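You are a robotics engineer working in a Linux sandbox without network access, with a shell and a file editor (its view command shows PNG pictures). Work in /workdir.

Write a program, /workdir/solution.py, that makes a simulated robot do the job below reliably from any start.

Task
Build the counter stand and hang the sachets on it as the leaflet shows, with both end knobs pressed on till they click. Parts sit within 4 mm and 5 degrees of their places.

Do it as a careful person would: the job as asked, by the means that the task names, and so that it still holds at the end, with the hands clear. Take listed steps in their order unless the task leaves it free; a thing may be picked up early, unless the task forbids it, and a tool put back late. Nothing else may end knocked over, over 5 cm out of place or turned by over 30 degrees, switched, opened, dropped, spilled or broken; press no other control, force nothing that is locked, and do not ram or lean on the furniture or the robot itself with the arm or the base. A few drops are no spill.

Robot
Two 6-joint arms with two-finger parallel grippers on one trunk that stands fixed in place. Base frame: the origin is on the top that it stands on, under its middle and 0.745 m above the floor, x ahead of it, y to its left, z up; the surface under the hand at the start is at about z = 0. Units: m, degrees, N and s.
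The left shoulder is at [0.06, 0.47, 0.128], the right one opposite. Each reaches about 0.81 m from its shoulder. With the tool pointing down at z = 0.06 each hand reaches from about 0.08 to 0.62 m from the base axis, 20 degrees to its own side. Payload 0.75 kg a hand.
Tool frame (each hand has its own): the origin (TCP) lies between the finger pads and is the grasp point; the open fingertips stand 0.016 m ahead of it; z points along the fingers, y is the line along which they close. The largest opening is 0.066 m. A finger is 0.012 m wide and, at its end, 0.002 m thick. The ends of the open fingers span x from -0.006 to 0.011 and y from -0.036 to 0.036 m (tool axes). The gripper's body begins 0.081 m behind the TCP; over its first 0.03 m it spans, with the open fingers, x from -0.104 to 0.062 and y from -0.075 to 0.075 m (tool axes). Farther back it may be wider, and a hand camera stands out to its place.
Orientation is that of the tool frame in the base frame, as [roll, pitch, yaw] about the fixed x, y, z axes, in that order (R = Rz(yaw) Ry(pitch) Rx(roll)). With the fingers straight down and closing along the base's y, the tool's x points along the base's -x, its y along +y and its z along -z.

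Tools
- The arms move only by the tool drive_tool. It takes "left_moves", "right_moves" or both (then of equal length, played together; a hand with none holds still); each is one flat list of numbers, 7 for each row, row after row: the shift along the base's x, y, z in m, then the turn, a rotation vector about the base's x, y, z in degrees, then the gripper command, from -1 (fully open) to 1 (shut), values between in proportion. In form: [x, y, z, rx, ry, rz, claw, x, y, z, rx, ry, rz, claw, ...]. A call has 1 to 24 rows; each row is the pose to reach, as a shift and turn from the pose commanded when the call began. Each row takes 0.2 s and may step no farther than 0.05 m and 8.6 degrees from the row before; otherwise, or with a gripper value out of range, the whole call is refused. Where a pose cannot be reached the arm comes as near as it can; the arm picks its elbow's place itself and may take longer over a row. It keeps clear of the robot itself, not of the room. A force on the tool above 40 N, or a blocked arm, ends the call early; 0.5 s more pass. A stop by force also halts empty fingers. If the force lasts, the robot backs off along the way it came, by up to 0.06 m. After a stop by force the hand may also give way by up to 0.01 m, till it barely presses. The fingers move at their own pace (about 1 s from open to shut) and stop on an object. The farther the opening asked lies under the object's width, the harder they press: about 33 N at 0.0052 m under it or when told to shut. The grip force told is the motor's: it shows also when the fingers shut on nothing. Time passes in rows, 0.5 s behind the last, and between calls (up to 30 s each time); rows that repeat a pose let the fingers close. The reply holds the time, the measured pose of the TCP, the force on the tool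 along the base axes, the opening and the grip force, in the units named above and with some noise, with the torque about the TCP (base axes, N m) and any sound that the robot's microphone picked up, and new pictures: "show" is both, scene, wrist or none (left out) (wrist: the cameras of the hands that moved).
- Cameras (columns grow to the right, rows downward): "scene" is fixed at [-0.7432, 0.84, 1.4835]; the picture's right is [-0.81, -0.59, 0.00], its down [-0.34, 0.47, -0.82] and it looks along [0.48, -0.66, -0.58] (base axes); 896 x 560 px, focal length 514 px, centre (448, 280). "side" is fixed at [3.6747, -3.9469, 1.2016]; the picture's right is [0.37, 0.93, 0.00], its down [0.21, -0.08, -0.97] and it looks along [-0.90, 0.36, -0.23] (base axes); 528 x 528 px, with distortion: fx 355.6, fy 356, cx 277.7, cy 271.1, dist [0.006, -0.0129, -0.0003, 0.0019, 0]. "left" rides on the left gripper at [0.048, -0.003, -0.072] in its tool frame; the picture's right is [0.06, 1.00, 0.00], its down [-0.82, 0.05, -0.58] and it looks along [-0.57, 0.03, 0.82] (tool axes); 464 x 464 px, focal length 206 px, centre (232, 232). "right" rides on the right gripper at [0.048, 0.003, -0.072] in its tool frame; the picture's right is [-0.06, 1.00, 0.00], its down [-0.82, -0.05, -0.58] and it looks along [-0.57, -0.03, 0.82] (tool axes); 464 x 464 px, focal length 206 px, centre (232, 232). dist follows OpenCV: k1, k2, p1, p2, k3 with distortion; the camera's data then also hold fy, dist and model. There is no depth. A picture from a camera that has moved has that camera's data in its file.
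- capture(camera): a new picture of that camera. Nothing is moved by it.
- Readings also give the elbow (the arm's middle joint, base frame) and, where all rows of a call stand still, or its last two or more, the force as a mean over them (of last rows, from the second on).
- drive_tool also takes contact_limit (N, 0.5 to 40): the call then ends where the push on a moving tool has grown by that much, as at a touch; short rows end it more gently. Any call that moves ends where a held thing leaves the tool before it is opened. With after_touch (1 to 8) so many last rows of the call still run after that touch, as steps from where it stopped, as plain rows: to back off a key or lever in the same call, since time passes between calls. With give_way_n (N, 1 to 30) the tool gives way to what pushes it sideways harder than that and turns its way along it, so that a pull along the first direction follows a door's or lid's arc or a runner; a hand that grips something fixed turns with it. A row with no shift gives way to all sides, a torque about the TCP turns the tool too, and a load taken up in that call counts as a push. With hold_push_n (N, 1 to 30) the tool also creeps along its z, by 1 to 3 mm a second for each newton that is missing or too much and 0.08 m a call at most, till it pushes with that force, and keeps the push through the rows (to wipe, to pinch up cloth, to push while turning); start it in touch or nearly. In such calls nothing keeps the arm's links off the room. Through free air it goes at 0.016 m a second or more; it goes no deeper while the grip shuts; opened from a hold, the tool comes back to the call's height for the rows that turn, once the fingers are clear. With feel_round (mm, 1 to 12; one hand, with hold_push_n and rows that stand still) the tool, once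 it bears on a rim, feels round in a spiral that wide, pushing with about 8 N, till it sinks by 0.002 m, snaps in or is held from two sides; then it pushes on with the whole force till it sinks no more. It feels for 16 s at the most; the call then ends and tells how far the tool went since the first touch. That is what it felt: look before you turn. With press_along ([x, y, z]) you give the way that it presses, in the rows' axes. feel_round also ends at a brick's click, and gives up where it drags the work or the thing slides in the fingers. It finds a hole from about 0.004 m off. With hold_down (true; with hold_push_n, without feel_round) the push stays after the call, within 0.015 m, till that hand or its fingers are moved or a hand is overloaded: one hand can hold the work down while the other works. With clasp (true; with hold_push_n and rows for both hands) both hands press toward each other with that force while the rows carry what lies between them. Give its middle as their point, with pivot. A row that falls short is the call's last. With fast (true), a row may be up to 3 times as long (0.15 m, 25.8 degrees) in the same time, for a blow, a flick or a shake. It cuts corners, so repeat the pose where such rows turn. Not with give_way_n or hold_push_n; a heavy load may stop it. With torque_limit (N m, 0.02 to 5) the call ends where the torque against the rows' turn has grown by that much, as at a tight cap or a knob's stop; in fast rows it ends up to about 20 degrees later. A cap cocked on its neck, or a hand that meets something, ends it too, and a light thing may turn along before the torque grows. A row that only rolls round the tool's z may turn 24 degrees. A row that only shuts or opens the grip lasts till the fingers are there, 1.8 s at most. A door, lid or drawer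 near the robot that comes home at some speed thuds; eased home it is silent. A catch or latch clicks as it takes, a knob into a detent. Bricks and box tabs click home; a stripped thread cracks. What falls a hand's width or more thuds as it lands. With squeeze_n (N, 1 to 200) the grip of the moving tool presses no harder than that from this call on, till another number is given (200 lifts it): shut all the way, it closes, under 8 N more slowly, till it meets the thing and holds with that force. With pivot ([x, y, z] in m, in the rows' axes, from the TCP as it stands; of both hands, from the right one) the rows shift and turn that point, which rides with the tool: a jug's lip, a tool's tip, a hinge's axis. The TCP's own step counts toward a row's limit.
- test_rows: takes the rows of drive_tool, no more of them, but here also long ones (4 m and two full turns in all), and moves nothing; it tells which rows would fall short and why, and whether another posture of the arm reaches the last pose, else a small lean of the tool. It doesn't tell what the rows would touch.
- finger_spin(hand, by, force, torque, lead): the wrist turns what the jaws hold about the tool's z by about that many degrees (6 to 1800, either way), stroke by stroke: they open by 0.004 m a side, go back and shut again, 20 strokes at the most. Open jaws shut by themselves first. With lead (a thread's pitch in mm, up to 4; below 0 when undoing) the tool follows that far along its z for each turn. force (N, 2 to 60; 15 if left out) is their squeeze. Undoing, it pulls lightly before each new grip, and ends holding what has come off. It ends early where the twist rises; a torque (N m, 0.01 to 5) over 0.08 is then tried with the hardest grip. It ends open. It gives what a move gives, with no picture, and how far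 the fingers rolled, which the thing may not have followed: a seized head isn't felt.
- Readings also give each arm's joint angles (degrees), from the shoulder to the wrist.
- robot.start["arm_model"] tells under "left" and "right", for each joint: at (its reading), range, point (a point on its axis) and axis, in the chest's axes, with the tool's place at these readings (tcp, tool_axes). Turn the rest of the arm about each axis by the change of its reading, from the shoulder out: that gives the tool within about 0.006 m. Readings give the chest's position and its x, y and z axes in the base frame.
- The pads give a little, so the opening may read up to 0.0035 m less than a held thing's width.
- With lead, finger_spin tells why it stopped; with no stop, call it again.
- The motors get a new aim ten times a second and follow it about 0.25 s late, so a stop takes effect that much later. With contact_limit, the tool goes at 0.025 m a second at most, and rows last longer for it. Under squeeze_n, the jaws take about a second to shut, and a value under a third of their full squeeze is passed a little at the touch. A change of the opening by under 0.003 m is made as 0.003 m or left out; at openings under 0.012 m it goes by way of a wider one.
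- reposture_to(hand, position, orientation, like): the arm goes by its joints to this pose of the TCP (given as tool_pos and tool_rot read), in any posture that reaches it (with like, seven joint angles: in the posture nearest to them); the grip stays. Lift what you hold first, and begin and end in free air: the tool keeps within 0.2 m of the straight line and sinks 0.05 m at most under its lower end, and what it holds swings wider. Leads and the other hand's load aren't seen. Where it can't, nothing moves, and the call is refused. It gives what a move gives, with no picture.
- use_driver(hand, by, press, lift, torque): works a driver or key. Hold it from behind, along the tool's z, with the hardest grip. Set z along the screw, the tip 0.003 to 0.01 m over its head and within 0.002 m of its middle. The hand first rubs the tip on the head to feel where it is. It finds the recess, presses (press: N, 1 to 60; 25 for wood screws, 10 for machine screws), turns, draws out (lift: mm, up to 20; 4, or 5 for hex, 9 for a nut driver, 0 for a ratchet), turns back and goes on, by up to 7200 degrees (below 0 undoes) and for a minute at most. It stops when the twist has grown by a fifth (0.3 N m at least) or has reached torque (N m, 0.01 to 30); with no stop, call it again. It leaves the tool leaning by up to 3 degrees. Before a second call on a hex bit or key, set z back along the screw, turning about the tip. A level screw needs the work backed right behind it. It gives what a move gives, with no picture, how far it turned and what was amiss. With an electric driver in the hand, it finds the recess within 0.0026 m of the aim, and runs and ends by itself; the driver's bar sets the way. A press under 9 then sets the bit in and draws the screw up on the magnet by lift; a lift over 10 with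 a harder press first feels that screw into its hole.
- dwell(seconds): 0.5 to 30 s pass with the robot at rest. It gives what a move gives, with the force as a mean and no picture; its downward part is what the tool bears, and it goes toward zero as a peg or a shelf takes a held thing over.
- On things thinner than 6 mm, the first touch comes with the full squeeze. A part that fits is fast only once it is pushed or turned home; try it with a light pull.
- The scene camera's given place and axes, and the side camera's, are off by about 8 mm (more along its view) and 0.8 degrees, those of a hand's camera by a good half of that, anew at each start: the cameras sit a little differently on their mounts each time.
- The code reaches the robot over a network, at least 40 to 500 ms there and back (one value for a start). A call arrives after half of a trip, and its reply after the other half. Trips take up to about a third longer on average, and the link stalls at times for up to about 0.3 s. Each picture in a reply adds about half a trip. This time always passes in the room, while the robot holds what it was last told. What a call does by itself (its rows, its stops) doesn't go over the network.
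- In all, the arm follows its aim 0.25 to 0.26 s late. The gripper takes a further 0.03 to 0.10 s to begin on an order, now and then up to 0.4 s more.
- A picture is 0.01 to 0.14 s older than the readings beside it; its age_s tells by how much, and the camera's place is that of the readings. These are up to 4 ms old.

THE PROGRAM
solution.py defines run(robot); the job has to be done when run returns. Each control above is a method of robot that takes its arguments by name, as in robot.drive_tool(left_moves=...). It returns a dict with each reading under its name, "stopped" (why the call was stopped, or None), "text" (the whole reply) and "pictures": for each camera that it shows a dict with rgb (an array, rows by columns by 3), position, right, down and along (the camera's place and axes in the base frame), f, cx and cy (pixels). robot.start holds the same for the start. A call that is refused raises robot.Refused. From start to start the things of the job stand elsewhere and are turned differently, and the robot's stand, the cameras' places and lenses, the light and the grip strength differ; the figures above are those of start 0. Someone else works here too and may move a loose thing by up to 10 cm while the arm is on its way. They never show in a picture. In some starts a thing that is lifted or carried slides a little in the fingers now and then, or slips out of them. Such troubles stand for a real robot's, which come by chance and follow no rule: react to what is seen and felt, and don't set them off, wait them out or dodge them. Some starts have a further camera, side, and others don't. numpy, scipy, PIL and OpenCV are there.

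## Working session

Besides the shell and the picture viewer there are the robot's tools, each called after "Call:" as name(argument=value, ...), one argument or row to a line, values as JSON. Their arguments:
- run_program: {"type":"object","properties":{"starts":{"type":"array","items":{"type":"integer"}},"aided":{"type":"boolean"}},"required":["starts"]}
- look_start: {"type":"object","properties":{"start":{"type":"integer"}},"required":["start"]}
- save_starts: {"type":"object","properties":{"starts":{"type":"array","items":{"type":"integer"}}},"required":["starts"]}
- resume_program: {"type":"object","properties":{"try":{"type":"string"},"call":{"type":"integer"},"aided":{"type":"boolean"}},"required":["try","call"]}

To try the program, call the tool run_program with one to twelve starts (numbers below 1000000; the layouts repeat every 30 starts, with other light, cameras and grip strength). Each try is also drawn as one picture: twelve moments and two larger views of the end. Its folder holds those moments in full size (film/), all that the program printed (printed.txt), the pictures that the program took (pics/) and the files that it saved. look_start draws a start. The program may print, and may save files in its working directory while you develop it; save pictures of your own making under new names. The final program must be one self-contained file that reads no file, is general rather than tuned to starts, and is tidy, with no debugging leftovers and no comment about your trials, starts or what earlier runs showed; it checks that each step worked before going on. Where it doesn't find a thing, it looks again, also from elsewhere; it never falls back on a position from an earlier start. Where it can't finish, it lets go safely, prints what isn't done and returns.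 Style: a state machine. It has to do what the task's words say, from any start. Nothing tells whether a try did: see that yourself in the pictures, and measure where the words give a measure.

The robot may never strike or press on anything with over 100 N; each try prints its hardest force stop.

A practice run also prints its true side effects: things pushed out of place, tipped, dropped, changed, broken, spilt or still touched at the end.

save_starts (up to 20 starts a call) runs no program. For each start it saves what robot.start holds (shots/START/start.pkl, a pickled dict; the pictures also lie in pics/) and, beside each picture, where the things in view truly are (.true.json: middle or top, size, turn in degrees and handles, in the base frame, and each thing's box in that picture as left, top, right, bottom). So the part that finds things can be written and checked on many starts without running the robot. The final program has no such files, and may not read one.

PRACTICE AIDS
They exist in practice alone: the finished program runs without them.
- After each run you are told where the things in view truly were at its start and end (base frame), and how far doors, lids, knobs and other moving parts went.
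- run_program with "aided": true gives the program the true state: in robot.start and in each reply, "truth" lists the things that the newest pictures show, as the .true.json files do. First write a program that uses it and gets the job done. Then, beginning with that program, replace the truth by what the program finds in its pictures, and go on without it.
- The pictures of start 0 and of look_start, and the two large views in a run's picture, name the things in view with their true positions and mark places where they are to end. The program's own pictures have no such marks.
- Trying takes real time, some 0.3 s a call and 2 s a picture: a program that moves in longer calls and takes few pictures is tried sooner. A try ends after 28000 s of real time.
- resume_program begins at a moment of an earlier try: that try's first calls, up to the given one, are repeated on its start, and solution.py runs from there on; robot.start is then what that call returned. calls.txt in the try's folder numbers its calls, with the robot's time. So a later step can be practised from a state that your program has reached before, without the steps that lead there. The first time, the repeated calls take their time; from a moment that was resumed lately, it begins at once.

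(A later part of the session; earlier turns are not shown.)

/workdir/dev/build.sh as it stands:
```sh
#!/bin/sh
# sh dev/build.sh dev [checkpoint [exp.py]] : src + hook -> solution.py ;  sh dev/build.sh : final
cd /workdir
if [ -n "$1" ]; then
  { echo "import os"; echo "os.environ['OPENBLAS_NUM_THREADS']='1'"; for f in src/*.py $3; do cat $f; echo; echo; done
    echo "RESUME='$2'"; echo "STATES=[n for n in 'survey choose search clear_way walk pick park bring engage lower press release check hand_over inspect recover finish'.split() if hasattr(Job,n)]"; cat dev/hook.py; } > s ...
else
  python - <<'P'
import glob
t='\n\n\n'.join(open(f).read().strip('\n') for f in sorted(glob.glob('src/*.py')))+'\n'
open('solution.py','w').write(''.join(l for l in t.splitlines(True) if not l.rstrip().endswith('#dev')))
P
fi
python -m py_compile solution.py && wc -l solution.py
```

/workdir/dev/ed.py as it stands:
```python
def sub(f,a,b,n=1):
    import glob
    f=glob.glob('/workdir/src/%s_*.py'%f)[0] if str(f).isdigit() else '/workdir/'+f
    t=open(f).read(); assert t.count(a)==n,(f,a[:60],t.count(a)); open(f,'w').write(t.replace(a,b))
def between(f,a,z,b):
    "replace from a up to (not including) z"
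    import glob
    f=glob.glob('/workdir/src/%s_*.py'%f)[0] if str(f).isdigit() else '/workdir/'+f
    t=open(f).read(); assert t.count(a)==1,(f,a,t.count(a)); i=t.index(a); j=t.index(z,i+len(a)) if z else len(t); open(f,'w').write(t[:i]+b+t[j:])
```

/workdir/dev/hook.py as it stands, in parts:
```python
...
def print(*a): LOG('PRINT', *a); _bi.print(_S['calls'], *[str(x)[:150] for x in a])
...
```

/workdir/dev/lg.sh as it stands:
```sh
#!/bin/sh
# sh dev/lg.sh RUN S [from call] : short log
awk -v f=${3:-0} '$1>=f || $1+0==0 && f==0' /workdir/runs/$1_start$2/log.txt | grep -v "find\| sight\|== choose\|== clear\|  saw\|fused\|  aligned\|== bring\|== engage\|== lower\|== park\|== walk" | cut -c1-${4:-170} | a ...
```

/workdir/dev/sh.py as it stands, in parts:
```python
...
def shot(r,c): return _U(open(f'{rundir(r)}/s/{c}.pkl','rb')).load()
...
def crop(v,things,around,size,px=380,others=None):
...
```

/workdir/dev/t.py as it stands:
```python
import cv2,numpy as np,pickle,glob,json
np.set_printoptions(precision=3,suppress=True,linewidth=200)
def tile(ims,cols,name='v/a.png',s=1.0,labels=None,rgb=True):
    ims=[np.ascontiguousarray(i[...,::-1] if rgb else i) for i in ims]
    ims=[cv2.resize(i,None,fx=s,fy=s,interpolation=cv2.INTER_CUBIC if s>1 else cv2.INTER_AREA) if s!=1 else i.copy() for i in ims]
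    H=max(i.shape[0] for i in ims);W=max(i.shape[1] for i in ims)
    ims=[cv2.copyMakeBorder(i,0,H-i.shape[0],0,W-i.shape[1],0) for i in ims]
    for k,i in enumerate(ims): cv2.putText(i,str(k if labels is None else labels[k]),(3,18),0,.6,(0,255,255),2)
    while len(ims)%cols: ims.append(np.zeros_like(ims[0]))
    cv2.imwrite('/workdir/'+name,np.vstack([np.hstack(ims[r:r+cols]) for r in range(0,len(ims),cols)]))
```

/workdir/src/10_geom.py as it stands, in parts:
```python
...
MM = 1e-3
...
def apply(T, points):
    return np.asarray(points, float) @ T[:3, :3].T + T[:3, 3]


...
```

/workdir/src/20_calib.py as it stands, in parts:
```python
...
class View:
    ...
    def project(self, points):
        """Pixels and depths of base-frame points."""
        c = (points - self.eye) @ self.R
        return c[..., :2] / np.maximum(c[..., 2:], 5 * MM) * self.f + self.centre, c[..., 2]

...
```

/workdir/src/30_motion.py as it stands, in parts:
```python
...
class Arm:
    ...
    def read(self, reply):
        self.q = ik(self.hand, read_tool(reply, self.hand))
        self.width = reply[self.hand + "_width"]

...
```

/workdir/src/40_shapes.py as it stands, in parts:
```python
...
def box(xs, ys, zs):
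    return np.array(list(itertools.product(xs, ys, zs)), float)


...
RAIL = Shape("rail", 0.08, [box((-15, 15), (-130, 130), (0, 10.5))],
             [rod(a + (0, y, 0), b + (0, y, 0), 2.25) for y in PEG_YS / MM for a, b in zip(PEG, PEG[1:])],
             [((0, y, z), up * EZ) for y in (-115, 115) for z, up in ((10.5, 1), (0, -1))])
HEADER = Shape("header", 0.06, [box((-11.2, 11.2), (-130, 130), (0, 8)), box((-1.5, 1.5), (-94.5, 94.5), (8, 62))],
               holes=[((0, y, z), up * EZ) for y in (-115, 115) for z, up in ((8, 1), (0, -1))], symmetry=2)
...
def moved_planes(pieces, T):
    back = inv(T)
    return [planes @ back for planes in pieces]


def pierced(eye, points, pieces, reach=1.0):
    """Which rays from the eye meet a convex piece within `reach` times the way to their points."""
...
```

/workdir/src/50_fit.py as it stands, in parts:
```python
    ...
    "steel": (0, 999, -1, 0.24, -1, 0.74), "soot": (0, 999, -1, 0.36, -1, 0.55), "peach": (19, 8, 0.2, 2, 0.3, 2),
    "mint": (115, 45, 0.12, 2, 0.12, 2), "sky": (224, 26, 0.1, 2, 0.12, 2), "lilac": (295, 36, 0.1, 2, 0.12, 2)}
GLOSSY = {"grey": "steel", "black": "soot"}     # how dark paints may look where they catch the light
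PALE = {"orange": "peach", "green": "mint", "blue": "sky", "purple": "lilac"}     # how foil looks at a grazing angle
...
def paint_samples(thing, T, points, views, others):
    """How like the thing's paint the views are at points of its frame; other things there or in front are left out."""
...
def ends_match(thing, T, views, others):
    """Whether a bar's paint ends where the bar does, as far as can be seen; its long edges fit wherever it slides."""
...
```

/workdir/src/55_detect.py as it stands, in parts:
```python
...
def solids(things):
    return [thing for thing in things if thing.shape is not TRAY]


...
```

```bash
cd /workdir && cat dev/u.py dev/dry.py; python dev/sh.py 023_10 394 396 408 && grep -E "^(39[0-9]|40[0-9]) " runs/023_start10/log.txt | cut -c1-170
```

```text
import os
os.environ['OPENBLAS_NUM_THREADS']='1'
exec(open('/workdir/dev/t.py').read())
for _f in sorted(glob.glob('/workdir/src/[1-8]*.py')): exec(compile(open(_f).read(),_f,'exec'))
import time,sys
def LOG(*a): pass
def SHOT(*a): pass
def load_views(run,models=None):
    L=pickle.load(open(f'/workdir/runs/{run}/log.pkl','rb'))
    P=[(i,h,r) for i,(n,k,r) in enumerate(L) for h in HANDS if h in r.get('pictures',{}) and h+'_width' in r]
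    if models is None:
        models={}
        for h in HANDS:
            M=np.array([inv(read_tool(r,h))@read_camera(r['pictures'][h]) for i,g,r in P if g==h])
            models[h]=ArmModel(h,pose(M[:,:3,3].mean(0),Rotation.from_matrix(M[:,:3,:3]).mean().as_matrix()))
    V=[]
    for i,h,r in P: V.append(View(models[h],r['pictures'][h],r[h+'_width'])); V[-1].i=i
    return models,V
def showp(models):
    for h,m in models.items():
        p=m.params; print(h[0],'off',np.round(p[:6]/DEG,2),'tilt',np.round(p[6:8]/DEG,2),'sh',np.round(p[8:11]/MM,1),'cam',np.round(p[11:14]/MM,1),np.round(p[14:17]/DEG,2),'flex',np.round(p[17:]/DEG,2))
def ortho(v,O,U,W,ur,wr,s=5,grid=10):
    "image of the plane O+u*U+w*W (mm ranges), s px/mm, w upward"
    u=np.arange(ur[0]*s,ur[1]*s)/s; w=np.arange(wr[1]*s,wr[0]*s,-1)/s
    P=np.array(O)+u[None,:,None]*MM*np.array(U)+w[:,None,None]*MM*np.array(W)
    px,_=v.project(P); im=cv2.remap(v.rgb,px[...,0].astype('f4'),px[...,1].astype('f4'),cv2.INTER_CUBIC); o=im.copy()
    for a in range(-300,1200,grid):
        if ur[0]<=a<ur[1]: x=int((a-ur[0])*s); cv2.line(o,(x,0),(x,9999),(0,255,255),1); cv2.putText(im,str(a),(x-6,im.shape[0]-3),0,.38,(0,0,255),1)
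        if wr[0]<=a<wr[1]: y=int((wr[1]-a)*s); cv2.line(o,(0,y),(9999,y),(0,255,255),1); cv2.putText(im,str(a),(0,y+4),0,.38,(0,0,255),1)
    return cv2.addWeighted(im,.75,o,.25,0)
def tri(obs):
    A=np.zeros((3,3));b=np.zeros(3)
    for v,p in obs: d=v.rays(p); M=np.eye(3)-np.outer(d,d); A+=M;b+=M@v.eye
    X=np.linalg.solve(A,b); return X
def load_cal(run,cal=None):
    C=pickle.load(open(f'/workdir/runs/{cal or run}/cal.pkl','rb')); models={h:ArmModel(h,C[h][0]) for h in C}
    for h in C: models[h].params=C[h][1]
    return load_views(run,models)

import zlib
def records(run,pix=True):
    f=open(f'/workdir/runs/{run}/rec.pkl','rb'); L=[]
    while True:
        try: L.append(pickle.load(f))
        except EOFError: break
    if pix:
        P={}
        for p in glob.glob(f'/workdir/runs/{run}/pics/*.png'):
            if 'left' in p or 'right' in p:
                im=np.ascontiguousarray(cv2.imread(p)[...,::-1]); P[zlib.crc32(im.tobytes())]=im
        for n,k,r in L:
            if n!='note':
                for c,p in (r.get('pictures') or {}).items(): p['rgb']=P.get(p['rgb'])
    return L
def rec_views(run):
    L=records(run); P=[(i,h,r) for i,(n,k,r) in enumerate(L) if n not in('note','start') for h in HANDS if h in (r.get('pictures') or {})]
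    models={}
    for h in HANDS:
        M=np.array([inv(read_tool(r,h))@read_camera(r['pictures'][h]) for i,g,r in P if g==h and h+'_tool_pos' in r])
        models[h]=ArmModel(h,pose(M[:,:3,3].mean(0),Rotation.from_matrix(M[:,:3,:3]).mean().as_matrix()))
    V=[]
    for i,h,r in P: V.append(View(models[h],r['pictures'][h],r.get(h+'_width',.066))); V[-1].i=i
    return models,V
def truth(s): return json.load(open(f'/workdir/shots/{s%30}/pics/000_scene.true.json'))['things']
def survey(s):
    C=pickle.load(open(f'/workdir/cache/{s}.pkl','rb')); models={h:ArmModel(h,C['mount'][h]) for h in HANDS}
    for h in HANDS: models[h].params=C['params'][h].copy()
    return models,[View(models[h],p,w) for h,p,w in C['pics']],C
LAY=list(range(30))+[32]
def balance_all(V):
    for h in HANDS:
        W=[v for v in V if v.hand==h]
        if not W: continue
        g=WOOD/np.median(np.vstack([wood_samples(v,1) for v in W]),0)
        for v in W: balance(v,g)
def overlay(v,things,s=3,around=None,size=None,others=()):
    im=cv2.resize(np.uint8(255*np.clip(v.rgb*v.gain/255,0,1)**.8),None,fx=s,fy=s,interpolation=cv2.INTER_CUBIC)
    for t in things:
        o=outline(t,t.T,v,in_front(v,t,t.T,others),400)
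        if o is None: continue
        for p in (v.project(o[0])[0]+.5)*s-.5: cv2.circle(im,tuple(np.int32(np.round(p*8))),6,(0,255,255),-1,cv2.LINE_AA,3)
    if around is not None:
        c,z=v.project(np.array(around)); r=int(size*v.f/max(z,.03)*s); c=np.int32(c*s)
        im=cv2.resize(cv2.getRectSubPix(im,(2*r,2*r),(float(c[0]),float(c[1]))),(300,300),interpolation=cv2.INTER_AREA if r>150 else cv2.INTER_CUBIC)
    return im
COL={'hazelnut':'orange','pistachio':'green','chickpea':'blue','raisin':'purple'}
def match_truth(t,TR):
    L=[r for r in TR if t.shape.kind in r['name'] and COL.get(r['name'].split()[0],t.colour)==t.colour]
    if not L: return None
    return min(L,key=lambda r:norm(np.array(r['centre'])-t.middle))
def compare(t,TR):
    r=match_truth(t,TR)
    if r is None: return None
    d=(t.middle-np.array(r['centre']))/MM; tilt=angle(t.T[:3,2],EZ)/DEG-r['tilt']
    dy=wrap(yaw_of(-t.T[:3,1])-(r['yaw']+180)*DEG)/DEG
    if t.shape.symmetry==2: dy=(dy+90)%180-90
    if t.shape.symmetry==0: dy=0
    return d,tilt,dy
SH={s.kind:s for s in (FOOT,RAIL,HEADER,SACHET,POST,KNOB,TRAY)}
def detected(s):
    m,V,C=survey(s); D=pickle.load(open(f'/workdir/cache/d{s}.pkl','rb'))
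    for h in m: m[h].params=D['params'][h].copy()
    for v in V: v.place()
    balance_all(V)
    return m,V,[Thing(SH[k],c,T) for k,c,T in D['things']],D
def topview(V,things=(),where=None,z=.008,fine=3):
    A=np.array([np.dstack([flattened(v,np.uint8(np.clip(v.rgb*v.gain,0,255)),z,fine,cv2.INTER_LINEAR),flattened(v,clear_pixels(v),z,fine)]) for v in V])
    S=np.where(A[...,3:]>0,A[...,:3].astype(np.uint16),999); S.sort(0); n=(A[...,3]>0).sum(0)
    im=np.ascontiguousarray(np.uint8(np.minimum(np.take_along_axis(S,(n//2)[None,...,None].clip(0,len(V)-1),0)[0],255)))
    if where is not None:
        w=cv2.resize(np.uint8(where),None,fx=fine,fy=fine,interpolation=0); im[w-cv2.erode(w,np.ones((3,3)))>0]=(255,0,255)
    for t in things:
        for p in t.shape.pieces:
            c=(apply(t.T,p)[:,:2]-GRID_LOW[:2])/CELL*fine
            cv2.polylines(im,[cv2.convexHull(np.int32(np.round(c[:,::-1]*8)))],True,(0,255,255),1,cv2.LINE_AA,3)
    return np.ascontiguousarray(im[::-1,::-1])
# kinematic dry run of the planner on cached layouts:  python dev/dry.py [-v] S...
exec(open('/workdir/dev/u.py').read())
VERB='-v' in sys.argv
def fake_job(s):
    m,V,th,D=detected(s)
    class R: start=pickle.load(open('/workdir/shots/0/start.pkl','rb')); Refused=KeyError
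    job=Job(R); b=job.bench
    for h,a in job.arms.items(): a.model=m[h]; a.q=survey_joints(h,*SURVEY[-1]); a.adrift=False
    b.things=th; b.where=D['where']; b.fixtures=fixtures(b.where,D['points'][D['err']<.6]); job.rows=0
    def play(commands,**k): job.rows+=len(next(iter(commands.values())))+4
    def follow(rows,free=True,**k):
        play(rows)
        for h,r in rows.items(): job.arms[h].q=r[-1]; job.arms[h].width=job.arms[h].opening if not job.arms[h].held else job.arms[h].width
    job.rig.follow=follow; job.sought=lambda:[]
    return job,V
def lean(T): return angle(T[:3,2],-EZ)/DEG
def dry(s):
    job,V=fake_job(s); state=job.choose; out=[]; t0=time.time(); rig=job.rig; n=0
    try:
      while state!=job.finish:
        n+=1
        if '-f' in sys.argv and job.places[0].thing: break
        if n>90: raise Trouble('endless')
        if state==job.walk:
            foot=job.foot(); p=job.swing; job.swings+=1
            job.approach(p.hand,.031,shifted(p.path[0]@p.grasp.G,HOVER*EZ),*(p.path@p.grasp.G))
            foot.T=p.path[-1]; job.arms[p.hand].q=job.arms[p.hand].model.joints(shifted(foot.T@p.grasp.G,HOVER*EZ))
            out.append('slide%s(%.1f %d,%d,%d)'%(p.hand[0],p.cost,*foot.T[:2,3]/MM,yaw_of(-foot.T[:3,0])/DEG)); state=job.choose
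        elif state==job.pick:
            c=job.carry; a=job.arms[c.hand]; g=c.grasp
            out.append('%s%s%s%s:%.1f'%(c.hand[0].upper(),c.thing.shape.kind[0],'' if c.thing.upright else '_','' if c.place else '>(%d,%d)'%tuple(c.goal[:2,3]*100),c.cost))
            if VERB: print(c.thing,c.place,c.hand,'lean',round(lean(g.G)),'cost %.1f'%c.cost,'%.0fs'%(time.time()-t0))
            job.approach(c.hand,g.opening,shifted(c.stance@g.G,HOVER*EZ),c.stance@g.G)
            a.held,a.grasp,a.grip,a.width=c.thing,g,inv(g.G),g.width; a.opening=0
            if c.place:
                job.sense=lambda *k:None; job.bring()
                if not job.watched: out[-1]+='!W'
                c.place.thing=c.thing
            else: job.approach(c.hand,0,shifted(c.goal,HOVER*EZ)@g.G,c.goal@g.G); c.thing.parked+=1
            c.thing.T=c.goal; a.held=None; a.width=a.opening=g.opening
            a.q=a.model.joints(shifted(c.goal@g.G,HOVER*c.goal[:3,:3]@g.back)); state=job.choose
        else: state=state()
      [job.rest(h) for h in HANDS]
      if job.vacant(): raise Trouble('undone %s'%job.vacant()[0])
    except Trouble as t: out.append('## '+str(t))
    short=[o for o in out if VERB or '>' in o or '#' in o or '!' in o or 'slide' in o or float(o.split(':')[1])>3.5]
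    print(s,'n%d %ds cpu%d'%(len(out),job.rows*.2,time.time()-t0),*short,flush=True)
    return job,V
if "-k" in sys.argv: Planner.foot_path=lambda self,foot: np.array([flat_pose(*foot.T[:2,3],0,yaw_of(foot.T[:3,0]))]*2)
if __name__=="__main__":
    for s in [int(a) for a in sys.argv[1:] if a[0]!="-"]: dry(s)
390 634   saw l stand 0.55 69 [-0.4 0.9 -1.1] 0.17
390 634   saw r stand 0.78 51 [0.1 -0.8 0.3] 0.50
390 634   saw l red rail 0.76 36 [0.6 0.5 -1.1] 0.55
390 634   saw r red rail 0.65 72 [-0.2 -0.6 0.0] 0.79
390 634   saw l chrome post 0.56 60 [-1.2 1.3 -2.1] 1.58
390 634   saw r chrome post 0.37 44 [-0.6 0.2 0.0] 1.65
390 634   aligned stand [0.1 -0.2 0.0] left [0.0 0.6 -1.7] right [-0.0 -0.6 0.1] red rail [-0.0 0.1 -0.1] chrome post [-0.7 0.9 -0.0]
390 634 left [-0.2 1.4 2.4] 0.40
390 634 == choose
390 634 == pick right yellow header [172.0 -208.0] lean 0 cost 0.45
394 646 sight yellow header 0.62 63 0.88 [0.3 -0.4 0.8] 0.03
396 648 sight yellow header 0.67 66 0.99 [-0.3 -0.2 0.9] 0.07
399 653 grip 3.00 3.00 [-0.1 0.9 -0.7]
401 655 sight yellow header 0.85 26 0.99 [0.0 0.3 -2.3] 0.96
401 655 == park
403 660 sight yellow header 0.84 26 0.98 [0.1 -0.1 -0.1] 0.26
405 665 parked at [172.9 -206.6 -0.9]
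408 670 sight yellow header 0.77 63 0.99 [0.2 1.2 -0.3] 0.17
408 670 == choose
408 670 == pick right red rail [84.5 132.0] lean 15 cost 2.72
```

View /workdir/v/a.png

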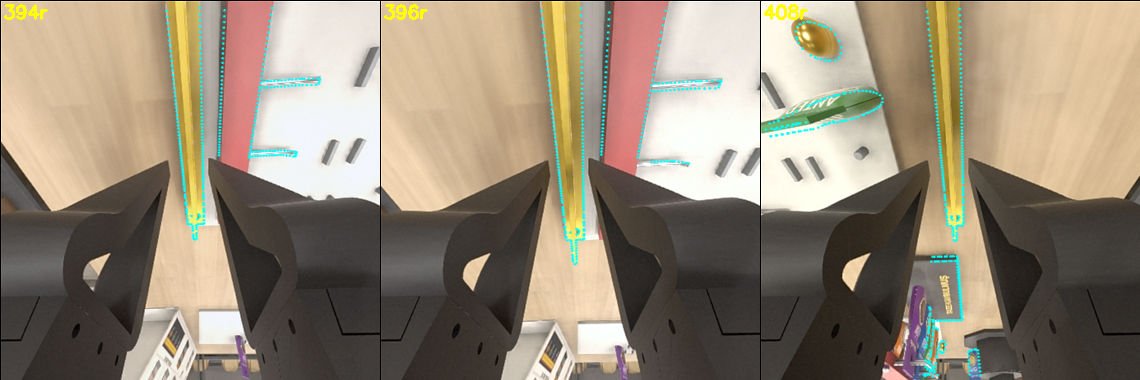

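```bash
cd /workdir && cat > /tmp/e.py <<'E'
import sys; sys.argv=['x']
exec(open('/workdir/dev/sh.py').read())
ims=[]
for c in (394,396,408):
    D=shot('023_10',c); v=D['views'][0]; th=[t for t in solids(D['things']) if not t.lost]; t=next(t for t in th if t.shape is HEADER)
    T=t.T
    twins=[planes for other in th if other.colour==t.colour for planes in moved_planes(other.shape.planes,T if other is t else other.T)]
    im=crop(v,[],apply(T,(0,0,0)),None,px=464)
    for side in (-1,1):
        within,beyond=(box((-8,8),side*(130+np.array(ys)),(3,6))*MM for ys in ((-18,-12,-6),(10,16,22)))
        b=beyond[~pierced(v.eye,apply(T,beyond),twins,9)]
        print(c,side,paint_samples(t,T,within,[v],th).round(1),paint_samples(t,T,b,[v],th).round(1))
        for P,col in((within,(255,0,0)),(beyond,(0,0,255))):
            for p in v.project(apply(T,P))[0]:
                if 0<p[0]<464 and 0<p[1]<464: im[int(round(p[1])),int(round(p[0]))]=col
    ims.append(cv2.resize(im[220:340,180:300],None,fx=4,fy=4,interpolation=0))
tile(ims,3)
E
python /tmp/e.py
```

```text
394 -1 [] []
394 1 [0. 0. 0. 0. 0. 0. 0. 0. 0. 0. 0. 0.] [0. 0. 0. 0. 0. 0. 0. 0. 0. 0. 0. 0.]
396 -1 [] []
396 1 [0.  0.  0.  0.  0.  0.  0.3 0.  0.  0.  0.  0. ] [0. 0. 0. 0. 0. 0. 0. 0. 0. 0. 0. 0.]
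408 -1 [] []
408 1 [0.4 0.3 0.4 0.2 0.2 0.1 1.  1.  0.6 0.2 0.1 0.1] [0. 0. 0. 0. 0. 0. 0. 0. 0. 0. 0. 0.]
```

View /workdir/v/a.png

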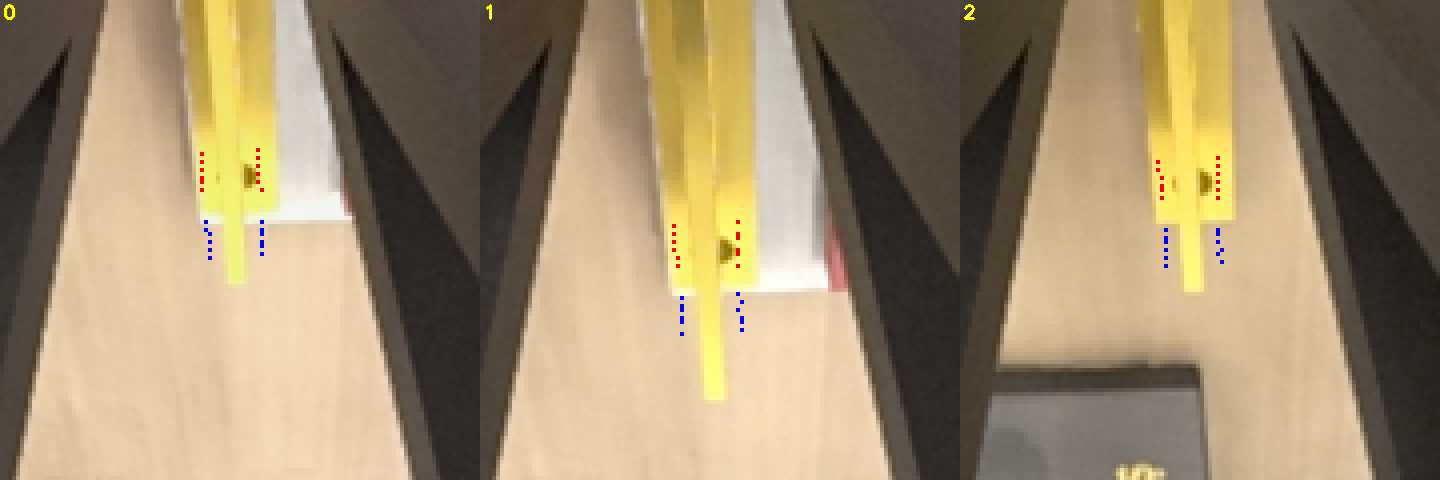

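```bash
cd /workdir && python - <<'E'
exec(open('dev/ed.py').read())
sub(50,'''    "mint": (115, 45, 0.12, 2, 0.12, 2), "sky": (224, 26, 0.1, 2, 0.12, 2), "lilac": (295, 36, 0.1, 2, 0.12, 2)}''','''    "mint": (115, 45, 0.12, 2, 0.12, 2), "sky": (224, 26, 0.1, 2, 0.12, 2), "lilac": (295, 36, 0.1, 2, 0.12, 2),
    "lemon": (52, 18, 0.5, 2, 0.3, 2)}''')
sub(50,'''GLOSSY = {"grey": "steel", "black": "soot"}     # how dark paints may look where they catch the light''','''GLOSSY = {"grey": "steel", "black": "soot", "yellow": "lemon"}      # how paints may look where they catch the light''')
E
cat > /tmp/e.py <<'E'
import sys; sys.argv=['x']
exec(open('/workdir/dev/sh.py').read())
for r in sorted(glob.glob('/workdir/runs/02[23]_*')):
    bad=[];n=0
    for f in glob.glob(r+'/s/*.pkl'):
        c=int(os.path.basename(f)[:-4]); D=shot(os.path.basename(r),c); th=[t for t in solids(D['things']) if not t.lost]
        if not D['carry'] or D['carry'].thing.shape not in (RAIL,HEADER) or len(D['views'])!=1: continue
        t=D['carry'].thing; n+=1
        if not ends_match(t,t.T,D['views'],th): bad.append((c,t.shape.kind))
    print(r,n,sorted(bad))
E
python /tmp/e.py
```

```text
/workdir/runs/022_start1 6 []
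/workdir/runs/023_start1 9 []
/workdir/runs/023_start10 30 [(432, 'rail'), (434, 'rail'), (439, 'rail'), (456, 'rail'), (458, 'rail'), (487, 'rail'), (489, 'rail'), (491, 'rail'), (495, 'rail'), (626, 'rail'), (762, 'rail'), (765, 'rail'), (769, 'rail')]
/workdir/runs/023_start17 14 []
/workdir/runs/023_start19 14 []
/workdir/runs/023_start24 3 []
/workdir/runs/023_start9 9 []
```

```bash
cd /workdir && (echo 3 4 6 7 8 11 | xargs -P2 -n1 python dev/dry.py) 2>&1 | cut -c1-220; sh dev/build.sh dev
```

```text
4 n26 449s cpu30 slider(9.1 273,-9,-50) Rp>(7,-23):0.0 slider(6.5 310,-27,-32) Ls_>(7,20):0.3 slidel(3.6 249,10,0) Rs_>(7,-8):4.1 Rs_>(10,-14):4.4 Rk>(9,12):2.2 Lk>(9,-10):2.4
3 n26 452s cpu33 Ls_>(17,21):0.8 slidel(12.4 398,107,72) Rs>(16,-24):0.0 slidel(9.5 303,-13,0) slider(10.5 240,-15,-28) slidel(3.5 217,2,-15) slider(2.5 251,7,0) Rk>(9,12):2.4 Lk>(9,-10):2.3
6 n27 438s cpu32 slider(13.0 408,-2,73) Rp>(16,-34):0.0 Rs>(12,-27):0.1 slider(11.0 313,-126,0) slider(12.0 250,-128,-28) slider(4.4 232,-123,-36) slidel(3.5 209,-100,-21) slider(2.5 259,-96,0) Ls>(7,-18):3.3 Lk>(10,-21)
7 n23 431s cpu36 slider(6.6 369,-97,-72) Rp_>(8,10):0.3 slider(5.2 275,22,0) Ls_>(7,13):5.2 Rk>(12,13):2.3 Lk_>(12,1):5.2
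11 n24 404s cpu28 Rp_>(8,-17):0.3 slider(6.4 343,-203,-71) Lp_>(16,14):0.5 slider(4.3 249,-84,0) Rs_>(7,-11):3.6 Ls>(7,-17):3.2 Lk>(9,-19):2.9
8 n24 477s cpu41 slidel(5.5 364,80,65) slidel(3.4 271,-23,0) Rh>(14,-23):1.5 Ls:3.6 Ls_>(8,6):4.0 Lk>(11,-14):2.5 Rk_>(9,10):3.5 Lk_>(11,-7):6.6
2736 solution.py
```

Call:
run_program(
  starts=[3,4,6,7,8,11],
)

```text
start 3: the program ran to its end; ended at 1497 s after 868 calls; force stops 0; side effects: none; picture: runs/024_start3/film.png
truly, at the start (base frame, m): stand foot middle [0.382, -0.004, 0.016], turned 18.0 degrees; post middle [0.264, 0.441, 0.076], turned 170.0 degrees; post middle [0.23, -0.177, 0.076], turned -50.0 degrees; peg rail middle [0.421, 0.3, 0.015], turned -90.0 degrees; hazelnut sachet middle [0.331, 0.264, 0.053], turned -90.0 degrees; pistachio sachet middle [0.268, -0.346, 0.053], turned -6.0 degrees; chickpea sachet middle [0.253, 0.178, 0.053], turned -133.0 degrees; raisin sachet middle [0.323, -0.389, 0.053], turned -90.0 degrees; post middle [0.282, 0.252, 0.076], turned 69.0 degrees; post middle [0.229, -0.281, 0.076], turned 73.0 degrees; peg rail middle [0.412, -0.28, 0.015], turned -90.0 degrees; raisin sachet middle [0.331, 0.336, 0.053], turned -90.0 degrees; chickpea sachet middle [0.322, -0.317, 0.053], turned -90.0 degrees; pistachio sachet middle [0.321, -0.173, 0.053], turned -90.0 degrees; hazelnut sachet middle [0.329, 0.1, 0.009], turned 4.0 degrees; header sign middle [0.479, -0.279, 0.039], turned -90.0 degrees
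truly, at the end (base frame, m): stand foot middle [0.252, -0.034, 0.016], turned -90.0 degrees; post middle [0.286, 0.081, 0.082], turned 109.0 degrees; post middle [0.288, -0.149, 0.082], turned -49.0 degrees; peg rail middle [0.264, -0.033, 0.126], turned -89.0 degrees; hazelnut sachet middle [0.254, 0.06, 0.09], turned -88.0 degrees; pistachio sachet middle [0.257, -0.065, 0.207], turned 91.0 degrees; chickpea sachet middle [0.256, -0.003, 0.207], turned -88.0 degrees; raisin sachet middle [0.255, -0.126, 0.09], turned -90.0 degrees; post middle [0.285, 0.081, 0.199], turned 55.0 degrees; post middle [0.288, -0.148, 0.199], turned 93.0 degrees; peg rail middle [0.263, -0.034, 0.243], turned -89.0 degrees; raisin sachet middle [0.254, 0.059, 0.207], turned -89.0 degrees; chickpea sachet middle [0.256, -0.064, 0.09], turned -88.0 degrees; pistachio sachet middle [0.254, -0.002, 0.09], turned -88.0 degrees; hazelnut sachet middle [0.258, -0.127, 0.207], turned 88.0 degrees; header sign middle [0.286, -0.033, 0.279], turned 91.0 degrees
123 Trouble: the move was stopped: stopped in row 20 (left hand): the held thing left the tool; the commanded pose is now the measured one
140 Trouble: the fingers did not close on the grey foot
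379 Trouble: the blue sachet is not where it was
426 Trouble: the purple sachet is not where it was
714 Trouble: the yellow header is not where it was
730 Trouble: the yellow header is not where it was
820 Trouble: the move was stopped: stopped in row 6 (left hand): the held thing left the tool; the commanded pose is now the measured one
868 The stand is built.

start 4: the program ran to its end; ended at 1325 s after 894 calls; force stops 0; side effects: none; picture: runs/024_start4/film.png
truly, at the start (base frame, m): stand foot middle [0.275, -0.034, 0.016], turned -166.0 degrees; post middle [0.184, 0.211, 0.076], turned 94.0 degrees; post middle [0.231, -0.165, 0.076], turned 151.0 degrees; peg rail middle [0.371, 0.3, 0.015], turned -90.0 degrees; hazelnut sachet middle [0.281, 0.264, 0.053], turned -90.0 degrees; pistachio sachet middle [0.265, -0.283, 0.053], turned -70.0 degrees; chickpea sachet middle [0.281, 0.408, 0.053], turned -90.0 degrees; raisin sachet middle [0.15, -0.304, 0.011], turned -148.0 degrees; post middle [0.211, 0.28, 0.076], turned -90.0 degrees; post middle [0.216, -0.302, 0.076], turned -119.0 degrees; peg rail middle [0.375, -0.296, 0.015], turned -91.0 degrees; raisin sachet middle [0.139, 0.09, 0.009], turned 163.0 degrees; chickpea sachet middle [0.217, -0.42, 0.053], turned 174.0 degrees; pistachio sachet middle [0.132, -0.173, 0.009], turned -119.0 degrees; hazelnut sachet middle [0.281, 0.192, 0.053], turned -90.0 degrees; header sign middle [0.443, -0.297, 0.039], turned -91.0 degrees
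truly, at the end (base frame, m): stand foot middle [0.216, 0.035, 0.016], turned -91.0 degrees; post middle [0.252, 0.149, 0.082], turned 88.0 degrees; post middle [0.25, -0.081, 0.082], turned 144.0 degrees; peg rail middle [0.228, 0.035, 0.243], turned -91.0 degrees; hazelnut sachet middle [0.221, 0.127, 0.09], turned -91.0 degrees; pistachio sachet middle [0.22, 0.004, 0.207], turned -91.0 degrees; chickpea sachet middle [0.218, 0.066, 0.207], turned -90.0 degrees; raisin sachet middle [0.217, -0.059, 0.09], turned -89.0 degrees; post middle [0.252, 0.15, 0.199], turned -95.0 degrees; post middle [0.25, -0.08, 0.199], turned -90.0 degrees; peg rail middle [0.228, 0.034, 0.126], turned -91.0 degrees; raisin sachet middle [0.221, 0.128, 0.207], turned -91.0 degrees; chickpea sachet middle [0.219, 0.003, 0.09], turned -90.0 degrees; pistachio sachet middle [0.221, 0.065, 0.09], turned -88.0 degrees; hazelnut sachet middle [0.217, -0.058, 0.207], turned -89.0 degrees; header sign middle [0.251, 0.035, 0.279], turned 89.0 degrees
159 Trouble: the black post does not go on
193 Trouble: the black post is not where it was
398 Trouble: the fingers did not close on the purple sachet
894 The stand is built.

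start 6: the program ran to its end; ended at 1682 s after 816 calls; force stops 0; side effects: none; picture: runs/024_start6/film.png
truly, at the start (base frame, m): stand foot middle [0.388, -0.093, 0.016], turned 11.0 degrees; post middle [0.261, 0.11, 0.076], turned -90.0 degrees; post middle [0.245, -0.278, 0.076], turned -81.0 degrees; peg rail middle [0.421, 0.2, 0.015], turned -90.0 degrees; hazelnut sachet middle [0.33, 0.197, 0.053], turned 172.0 degrees; pistachio sachet middle [0.238, -0.329, 0.053], turned 152.0 degrees; chickpea sachet middle [0.349, 0.269, 0.053], turned -60.0 degrees; raisin sachet middle [0.282, -0.507, 0.053], turned -75.0 degrees; post middle [0.278, 0.334, 0.076], turned 107.0 degrees; post middle [0.272, -0.393, 0.076], turned -3.0 degrees; peg rail middle [0.422, -0.385, 0.015], turned -91.0 degrees; raisin sachet middle [0.234, 0.07, 0.053], turned -4.0 degrees; chickpea sachet middle [0.333, -0.42, 0.053], turned -91.0 degrees; pistachio sachet middle [0.334, -0.276, 0.053], turned -91.0 degrees; hazelnut sachet middle [0.331, 0.092, 0.053], turned -90.0 degrees; header sign middle [0.49, -0.386, 0.039], turned -91.0 degrees
truly, at the end (base frame, m): stand foot middle [0.219, -0.097, 0.016], turned -92.0 degrees; post middle [0.257, 0.017, 0.082], turned -90.0 degrees; post middle [0.251, -0.213, 0.082], turned -71.0 degrees; peg rail middle [0.231, -0.097, 0.126], turned -92.0 degrees; hazelnut sachet middle [0.225, -0.004, 0.09], turned 89.0 degrees; pistachio sachet middle [0.223, -0.129, 0.207], turned -94.0 degrees; chickpea sachet middle [0.223, -0.067, 0.207], turned -91.0 degrees; raisin sachet middle [0.22, -0.19, 0.09], turned 88.0 degrees; post middle [0.257, 0.017, 0.199], turned 79.0 degrees; post middle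 [0.251, -0.213, 0.199], turned 49.0 degrees; peg rail middle [0.231, -0.098, 0.243], turned -92.0 degrees; raisin sachet middle [0.226, -0.005, 0.207], turned 87.0 degrees; chickpea sachet middle [0.222, -0.128, 0.09], turned 89.0 degrees; pistachio sachet middle [0.222, -0.066, 0.09], turned -91.0 degrees; hazelnut sachet middle [0.22, -0.191, 0.207], turned -92.0 degrees; header sign middle [0.254, -0.098, 0.279], turned 89.0 degrees
270 Trouble: the green sachet is not where it was
448 Trouble: the red rail is not where it was
691 Trouble: the fingers did not close on the gold knob
714 Trouble: the fingers did not close on the gold knob
737 Trouble: the fingers did not close on the gold knob
761 Trouble: the fingers did not close on the gold knob
813 Trouble: the fingers did not close on the gold knob
816 Not done: step 9, gold knob; step 9, gold knob

start 7: the program ran to its end; ended at 1326 s after 749 calls; force stops 0; side effects: none; picture: runs/024_start7/film.png
truly, at the start (base frame, m): stand foot middle [0.354, -0.027, 0.016], turned -179.0 degrees; post middle [0.177, 0.108, 0.015], turned 136.0 degrees; post middle [0.264, -0.193, 0.076], turned -2.0 degrees; peg rail middle [0.42, 0.3, 0.015], turned -90.0 degrees; hazelnut sachet middle [0.278, 0.235, 0.053], turned 3.0 degrees; pistachio sachet middle [0.23, -0.27, 0.053], turned 34.0 degrees; chickpea sachet middle [0.211, 0.496, 0.009], turned -148.0 degrees; raisin sachet middle [0.292, -0.418, 0.053], turned -80.0 degrees; post middle [0.328, 0.527, 0.015], turned 3.0 degrees; post middle [0.229, -0.398, 0.076], turned 157.0 degrees; peg rail middle [0.414, -0.309, 0.015], turned -90.0 degrees; raisin sachet middle [0.331, 0.336, 0.053], turned -90.0 degrees; chickpea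 sachet middle [0.324, -0.345, 0.053], turned -90.0 degrees; pistachio sachet middle [0.292, -0.267, 0.053], turned 61.0 degrees; hazelnut sachet middle [0.331, 0.192, 0.053], turned -90.0 degrees; header sign middle [0.481, -0.308, 0.039], turned -90.0 degrees
truly, at the end (base frame, m): stand foot middle [0.251, 0.008, 0.016], turned -93.0 degrees; post middle [0.291, 0.121, 0.082], turned 179.0 degrees; post middle [0.281, -0.108, 0.082], turned 7.0 degrees; peg rail middle [0.263, 0.008, 0.126], turned -93.0 degrees; hazelnut sachet middle [0.259, 0.101, 0.09], turned -93.0 degrees; pistachio sachet middle [0.253, -0.024, 0.207], turned 85.0 degrees; chickpea sachet middle [0.211, 0.496, 0.009], turned -148.0 degrees; raisin sachet middle [0.251, -0.085, 0.09], turned 85.0 degrees; post middle [0.291, 0.121, 0.199], turned -94.0 degrees; post middle [0.281, -0.108, 0.199], turned -171.0 degrees; peg rail middle [0.263, 0.007, 0.243], turned -93.0 degrees; raisin sachet middle [0.331, 0.336, 0.053], turned -90.0 degrees; chickpea sachet middle [0.252, -0.023, 0.09], turned -95.0 degrees; pistachio sachet middle [0.258, 0.039, 0.09], turned 87.0 degrees; hazelnut sachet middle [0.251, -0.086, 0.207], turned -92.0 degrees; header sign middle [0.133, -0.22, 0.031], turned -90.0 degrees
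350 The green sachet is not in its place any more.
604 Trouble: the fingers did not close on the blue sachet
628 Trouble: the fingers did not close on the blue sachet
652 Trouble: the fingers did not close on the blue sachet
676 Trouble: the fingers did not close on the blue sachet
700 Trouble: the fingers did not close on the blue sachet
722 Trouble: the fingers did not close on the blue sachet
745 Trouble: the fingers did not close on the blue sachet
749 Not done: step 7, purple sachet; step 7, blue sachet; step 8, yellow header; step 9, gold knob; step 9, gold knob

start 8: the program ran to its end; ended at 1516 s after 879 calls; force stops 0; side effects: none; picture: runs/024_start8/film.png
truly, at the start (base frame, m): stand foot middle [0.34, -0.038, 0.016], turned 17.0 degrees; post middle [0.156, 0.208, 0.015], turned 89.0 degrees; post middle [0.158, -0.287, 0.015], turned 101.0 degrees; peg rail middle [0.437, 0.417, 0.015], turned 94.0 degrees; hazelnut sachet middle [0.315, 0.234, 0.053], turned 163.0 degrees; pistachio sachet middle [0.281, -0.179, 0.053], turned -14.0 degrees; chickpea sachet middle [0.355, 0.304, 0.053], turned 85.0 degrees; raisin sachet middle [0.331, -0.418, 0.053], turned -90.0 degrees; post middle [0.469, 0.193, 0.076], turned -10.0 degrees; post middle [0.314, -0.314, 0.076], turned 53.0 degrees; peg rail middle [0.42, -0.31, 0.015], turned -90.0 degrees; raisin sachet middle [0.291, 0.511, 0.009], turned -10.0 degrees; chickpea sachet middle [0.275, -0.366, 0.053], turned -173.0 degrees; pistachio sachet middle [0.331, -0.202, 0.053], turned -90.0 degrees; hazelnut sachet middle [0.326, 0.162, 0.053], turned -165.0 degrees; header sign middle [0.488, -0.31, 0.039], turned -90.0 degrees
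truly, at the end (base frame, m): stand foot middle [0.246, -0.032, 0.016], turned -89.0 degrees; post middle [0.28, 0.083, 0.082], turned -69.0 degrees; post middle [0.282, -0.147, 0.082], turned -157.0 degrees; peg rail middle [0.258, -0.032, 0.126], turned -89.0 degrees; hazelnut sachet middle [0.249, 0.061, 0.09], turned 88.0 degrees; pistachio sachet middle [0.248, -0.063, 0.207], turned 89.0 degrees; chickpea sachet middle [0.25, -0.001, 0.207], turned 90.0 degrees; raisin sachet middle [0.25, -0.125, 0.09], turned -90.0 degrees; post middle [0.28, 0.083, 0.199], turned -30.0 degrees; post middle [0.282, -0.147, 0.199], turned 69.0 degrees; peg rail middle [0.257, -0.032, 0.243], turned -90.0 degrees; raisin sachet middle [0.248, 0.061, 0.207], turned 92.0 degrees; chickpea sachet middle [0.25, -0.063, 0.09], turned -89.0 degrees; pistachio sachet middle [0.249, -0.001, 0.09], turned -91.0 degrees; hazelnut sachet middle [0.25, -0.125, 0.207], turned -89.0 degrees; header sign middle [0.281, -0.032, 0.279], turned -89.0 degrees
57 Trouble: the move was stopped: stopped in row 19 (left hand): the held thing left the tool; the commanded pose is now the measured one
72 Trouble: the fingers did not close on the grey foot
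711 Trouble: the fingers did not close on the gold knob
835 Trouble: the knob does not click
879 The stand is built.

start 11: the program ran to its end; ended at 1674 s after 949 calls; force stops 0; side effects: none; picture: runs/024_start11/film.png
truly, at the start (base frame, m): stand foot middle [0.338, -0.089, 0.016], turned 162.0 degrees; post middle [0.209, -0.011, 0.015], turned -24.0 degrees; post middle [0.243, -0.175, 0.017], turned 170.0 degrees; peg rail middle [0.421, 0.2, 0.015], turned -90.0 degrees; hazelnut sachet middle [0.247, 0.123, 0.053], turned -127.0 degrees; pistachio sachet middle [0.347, -0.48, 0.053], turned 76.0 degrees; chickpea sachet middle [0.281, 0.335, 0.053], turned -108.0 degrees; raisin sachet middle [0.266, -0.507, 0.053], turned 126.0 degrees; post middle [0.261, 0.18, 0.076], turned -90.0 degrees; post middle [0.154, -0.345, 0.015], turned 79.0 degrees; peg rail middle [0.42, -0.41, 0.015], turned -90.0 degrees; raisin sachet middle [0.331, 0.236, 0.053], turned -90.0 degrees; chickpea sachet middle [0.162, -0.266, 0.009], turned -98.0 degrees; pistachio sachet middle [0.331, -0.302, 0.053], turned -90.0 degrees; hazelnut sachet middle [0.331, 0.092, 0.053], turned -90.0 degrees; header sign middle [0.488, -0.41, 0.039], turned -90.0 degrees
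truly, at the end (base frame, m): stand foot middle [0.233, -0.081, 0.016], turned -93.0 degrees; post middle [0.274, 0.032, 0.082], turned 73.0 degrees; post middle [0.262, -0.197, 0.082], turned -125.0 degrees; peg rail middle [0.245, -0.081, 0.243], turned -93.0 degrees; hazelnut sachet middle [0.242, 0.012, 0.09], turned -93.0 degrees; pistachio sachet middle [0.237, -0.111, 0.207], turned 86.0 degrees; chickpea sachet middle [0.237, -0.049, 0.207], turned -94.0 degrees; raisin sachet middle [0.233, -0.174, 0.09], turned -93.0 degrees; post middle [0.274, 0.032, 0.199], turned -95.0 degrees; post middle [0.262, -0.197, 0.199], turned -31.0 degrees; peg rail middle [0.245, -0.082, 0.126], turned -93.0 degrees; raisin sachet middle [0.241, 0.013, 0.207], turned -92.0 degrees; chickpea sachet middle [0.235, -0.112, 0.09], turned 87.0 degrees; pistachio sachet middle [0.241, -0.05, 0.09], turned -93.0 degrees; hazelnut sachet middle [0.233, -0.173, 0.207], turned -93.0 degrees; header sign middle [0.268, -0.082, 0.279], turned -93.0 degrees
329 Trouble: the move was stopped: stopped in row 5 (left hand): the held thing left the tool; the commanded pose is now the measured one
384 Trouble: the fingers did not close on the chrome post
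407 Trouble: the fingers did not close on the chrome post
431 Trouble: the fingers did not close on the chrome post
454 Trouble: the fingers did not close on the chrome post
628 Trouble: the purple sachet is not seen on the stand
749 The green sachet is not in its place any more.
780 The blue sachet is not in its place any more.
949 The stand is built.
```

```bash
cd /workdir; sh dev/lg.sh 024 6 660 | cut -c1-400; echo ------; sh dev/lg.sh 024 7 560 | cut -c1-300 | head -40; echo -----; sh dev/lg.sh 024 8 690 | cut -c1-600
```

```text
 p [0.6 0.8 0.5 0.3 0.8 1.3] 0.21; p [0.5 1.3 0.9 0.7 1.3 1.5] 0.13; p [0.2 1.0 0.5 0.6 1.0 1.6] 0.30; p [0.2 0.7 1.8 -0.0 0.7 1.7] 0.21; 672 entry [0.3 -0.7 -0.9 0.0 -0.7 0.5] 0.35; 675 home [-0.1 -0.3 0.6 -0.1 -0.3 1.6] 0.25;
675 1340 == release
677 1346 == check 679 left [-0.1 0.2 0.2 0.1 0.2 0.6] 0.26;
679 1346 == pick left gold knob [108.0 16.0] lean 45 cost 3.22 689 grip 0.00 20.00 [-3.4 12.0 19.8];
691 1371 PRINT Trouble: the fingers did not close on the gold knob
691 1371 == recover
691 1371 == search
702 1398 == pick left gold knob [108.0 52.0] lean 60 cost 4.08 712 grip 0.00 20.00 [-2.7 9.2 18.6];
714 1425 PRINT Trouble: the fingers did not close on the gold knob
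714 1425 == recover
714 1425 == search
725 1451 == pick left gold knob [108.0 16.0] lean 45 cost 3.48 735 grip 0.00 20.00 [-3.6 10.9 35.0];
737 1474 PRINT Trouble: the fingers did not close on the gold knob
737 1474 == recover
737 1474 == search
749 1502 == pick left gold knob [108.0 52.0] lean 60 cost 4.03 759 grip 0.00 20.00 [-6.3 8.3 19.8];
761 1527 PRINT Trouble: the fingers did not close on the gold knob
761 1527 == recover
761 1527 == search
772 1553 == search
801 1637 == pick left gold knob [108.0 16.0] lean 45 cost 4.23 811 grip 0.00 20.00 [-2.7 1.1 23.0];
813 1670 PRINT Trouble: the fingers did not close on the gold knob
813 1670 == finish
816 1682 PRINT Not done: step 9, gold knob; step 9, gold knob
816 1682 END real 2258.46 cpu 144.39
------
 p [0.6 -1.2 3.9] 0.30; p [0.2 -2.4 -0.1] 0.41; p [0.3 -1.2 -3.0] 0.27; p [0.3 -0.2 0.9] 0.31; 584 entry [0.4 0.6 -1.9] 0.64; 587 home [0.2 -0.7 1.2] 0.61;
587 903 == release
589 908 == check 591 left [-0.3 0.2 1.1] 0.85;
591 908 == pick left blue sachet [84.0 72.0] lean 70 cost 5.13 602 grip 0.00 44.00 [-9.0 -9.9 64.9];
604 941 PRINT Trouble: the fingers did not close on the blue sachet
604 941 == recover
604 941 == search
614 963 == pick left blue sachet [84.0 72.0] lean 70 cost 4.98 626 grip 0.00 44.00 [-9.5 -10.1 64.8];
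628 1004 PRINT Trouble: the fingers did not close on the blue sachet
628 1004 == recover
628 1004 == search
638 1026 == pick left blue sachet [84.0 72.0] lean 70 cost 6.96 650 grip 0.00 44.00 [-10.7 -13.5 68.1];
652 1069 PRINT Trouble: the fingers did not close on the blue sachet
652 1069 == recover
652 1069 == search
662 1091 == pick left blue sachet [84.0 72.0] lean 70 cost 8.99 674 grip 0.00 44.00 [-9.2 -10.4 66.3];
676 1132 PRINT Trouble: the fingers did not close on the blue sachet
676 1132 == recover
676 1132 == search
686 1154 == pick left blue sachet [84.0 72.0] lean 70 cost 10.95 698 grip 0.00 44.00 [-5.0 -5.3 59.6];
700 1197 PRINT Trouble: the fingers did not close on the blue sachet
700 1197 == recover
700 1197 == search
709 1215 == pick left blue sachet [120.0 68.0] lean 45 cost 6.96 720 grip 0.00 44.00 [-6.0 -7.7 68.4];
722 1253 PRINT Trouble: the fingers did not close on the blue sachet
722 1253 == recover
722 1253 == search
732 1275 == pick left blue sachet [120.0 68.0] lean 45 cost 6.97 743 grip 0.00 44.00 [-3.0 -5.7 67.4];
745 1314 PRINT Trouble: the fingers did not close on the blue sachet
745 1314 == finish
749 1326 PRINT Not done: step 7, purple sachet; step 7, blue sachet; step 8, yellow header; step 9, gold knob; step 9, gold knob
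749 1326 END real 1823.50 cpu 131.31
-----

694 1196 push 10 [-1.3 -0.2 -1.3] 12.00
695 1198 push 16 [-1.8 -0.2 -1.7] 12.00
696 1200 push 21 [-1.4 -0.2 -2.0] 12.00
697 1202 REPLY drive_tool heard: snap
697 1202 push 25 [-1.6 0.3 -2.3] 12.00
702 1208 == check
702 1208 == pick right gold knob [132.0 -160.8] lean 115 cost 3.24 709 grip 23.00 20.00 [-0.6 -0.4 -0.1];
711 1233 PRINT Trouble: the fingers did not close on the gold knob
711 1233 == recover
711 1233 == search
722 1264 == pick right gold knob [122.9 -138.9] lean 90 cost 3.15 730 grip 19.00 20.00 [0.9 -0.3 0.1];
737 1299 parked at [121.7 -138.7 7.5]
740 1304 == pick right gold knob [132.0 -148.0] lean 45 cost 8.31 746 grip 19.20 20.00 [-0.1 -0.7 0.5];
753 1337 parked at [131.9 -146.6 1.3]
756 1342 == pick right gold knob step 9, gold knob lean 15 cost 0.11 763 grip 19.00 20.00 [1.1 -0.2 0.2]; p [0.3 1.1 -1.9] 0.21; p [0.1 -0.0 -0.2] 0.11; 780 entry [-0.2 -0.5 7.6] 1.37; p [-2.0 -1.7 0.2] 0.19; p [-1.0 -0.1 -1.4] 0.35; p [-1.0 0.7 -1.0] 0.20; p [-1.6 0.5 2.3] 0.46; 798 entry [-1.7 -0.2 8.1] 1.22; p [-1.5 0.0 -1.6] 0.38; p [-1.3 0.2 -0.6] 0.19; 810 entry [-0.9 -1.0 8.5] 1.23; p [0.7 0.3 -1.5] 0.15; 819 entry [1.2 1.8 2.6] 0.43;
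819 1418 == press
824 1427 push 10 [-0.5 0.1 -2.1] 12.20
825 1429 push 16 [-0.9 0.2 -3.3] 12.50
826 1431 push 21 [-0.9 -0.3 -3.5] 12.00
827 1433 push 25 [-0.9 -0.4 -3.3] 11.80
828 1435 push 29 [-1.2 -0.4 -3.4] 11.80
829 1437 push 33 [-1.3 -0.5 -3.4] 11.80
830 1439 push 37 [-1.3 -0.5 -3.5] 11.80
835 1446 PRINT Trouble: the knob does not click
835 1446 == recover
835 1446 == pick right gold knob step 9, gold knob lean 15 cost 0.12 841 grip 19.00 20.00 [-0.3 -0.6 0.6]; p [-0.1 -1.5 0.6] 0.41; p [-0.2 -0.1 -0.1] 0.08; 858 entry [0.5 -0.1 1.2] 0.55;
858 1474 == press
863 1484 push 10 [-0.2 -0.4 -1.5] 12.00
864 1486 push 16 [0.1 -1.0 -2.0] 12.20
865 1488 push 21 [0.1 -1.1 -2.7] 12.20
866 1490 REPLY drive_tool heard: snap
866 1490 push 25 [-0.8 -0.0 -3.4] 12.50
871 1497 == check
871 1497 == inspect
874 1501 inspect step 7, purple sachet True [-0.2 0.8 0.6] 1.89
874 1501 inspect step 7, blue sachet True [-0.8 1.0 0.6] 2.43
877 1506 inspect step 7, green sachet True [1.9 0.8 1.7] 2.13
877 1506 inspect step 7, orange sachet True [-0.8 0.3 1.3] 1.71
877 1506 == finish
879 1516 PRINT The stand is built.
879 1516 END real 2378.49 cpu 132.97
```

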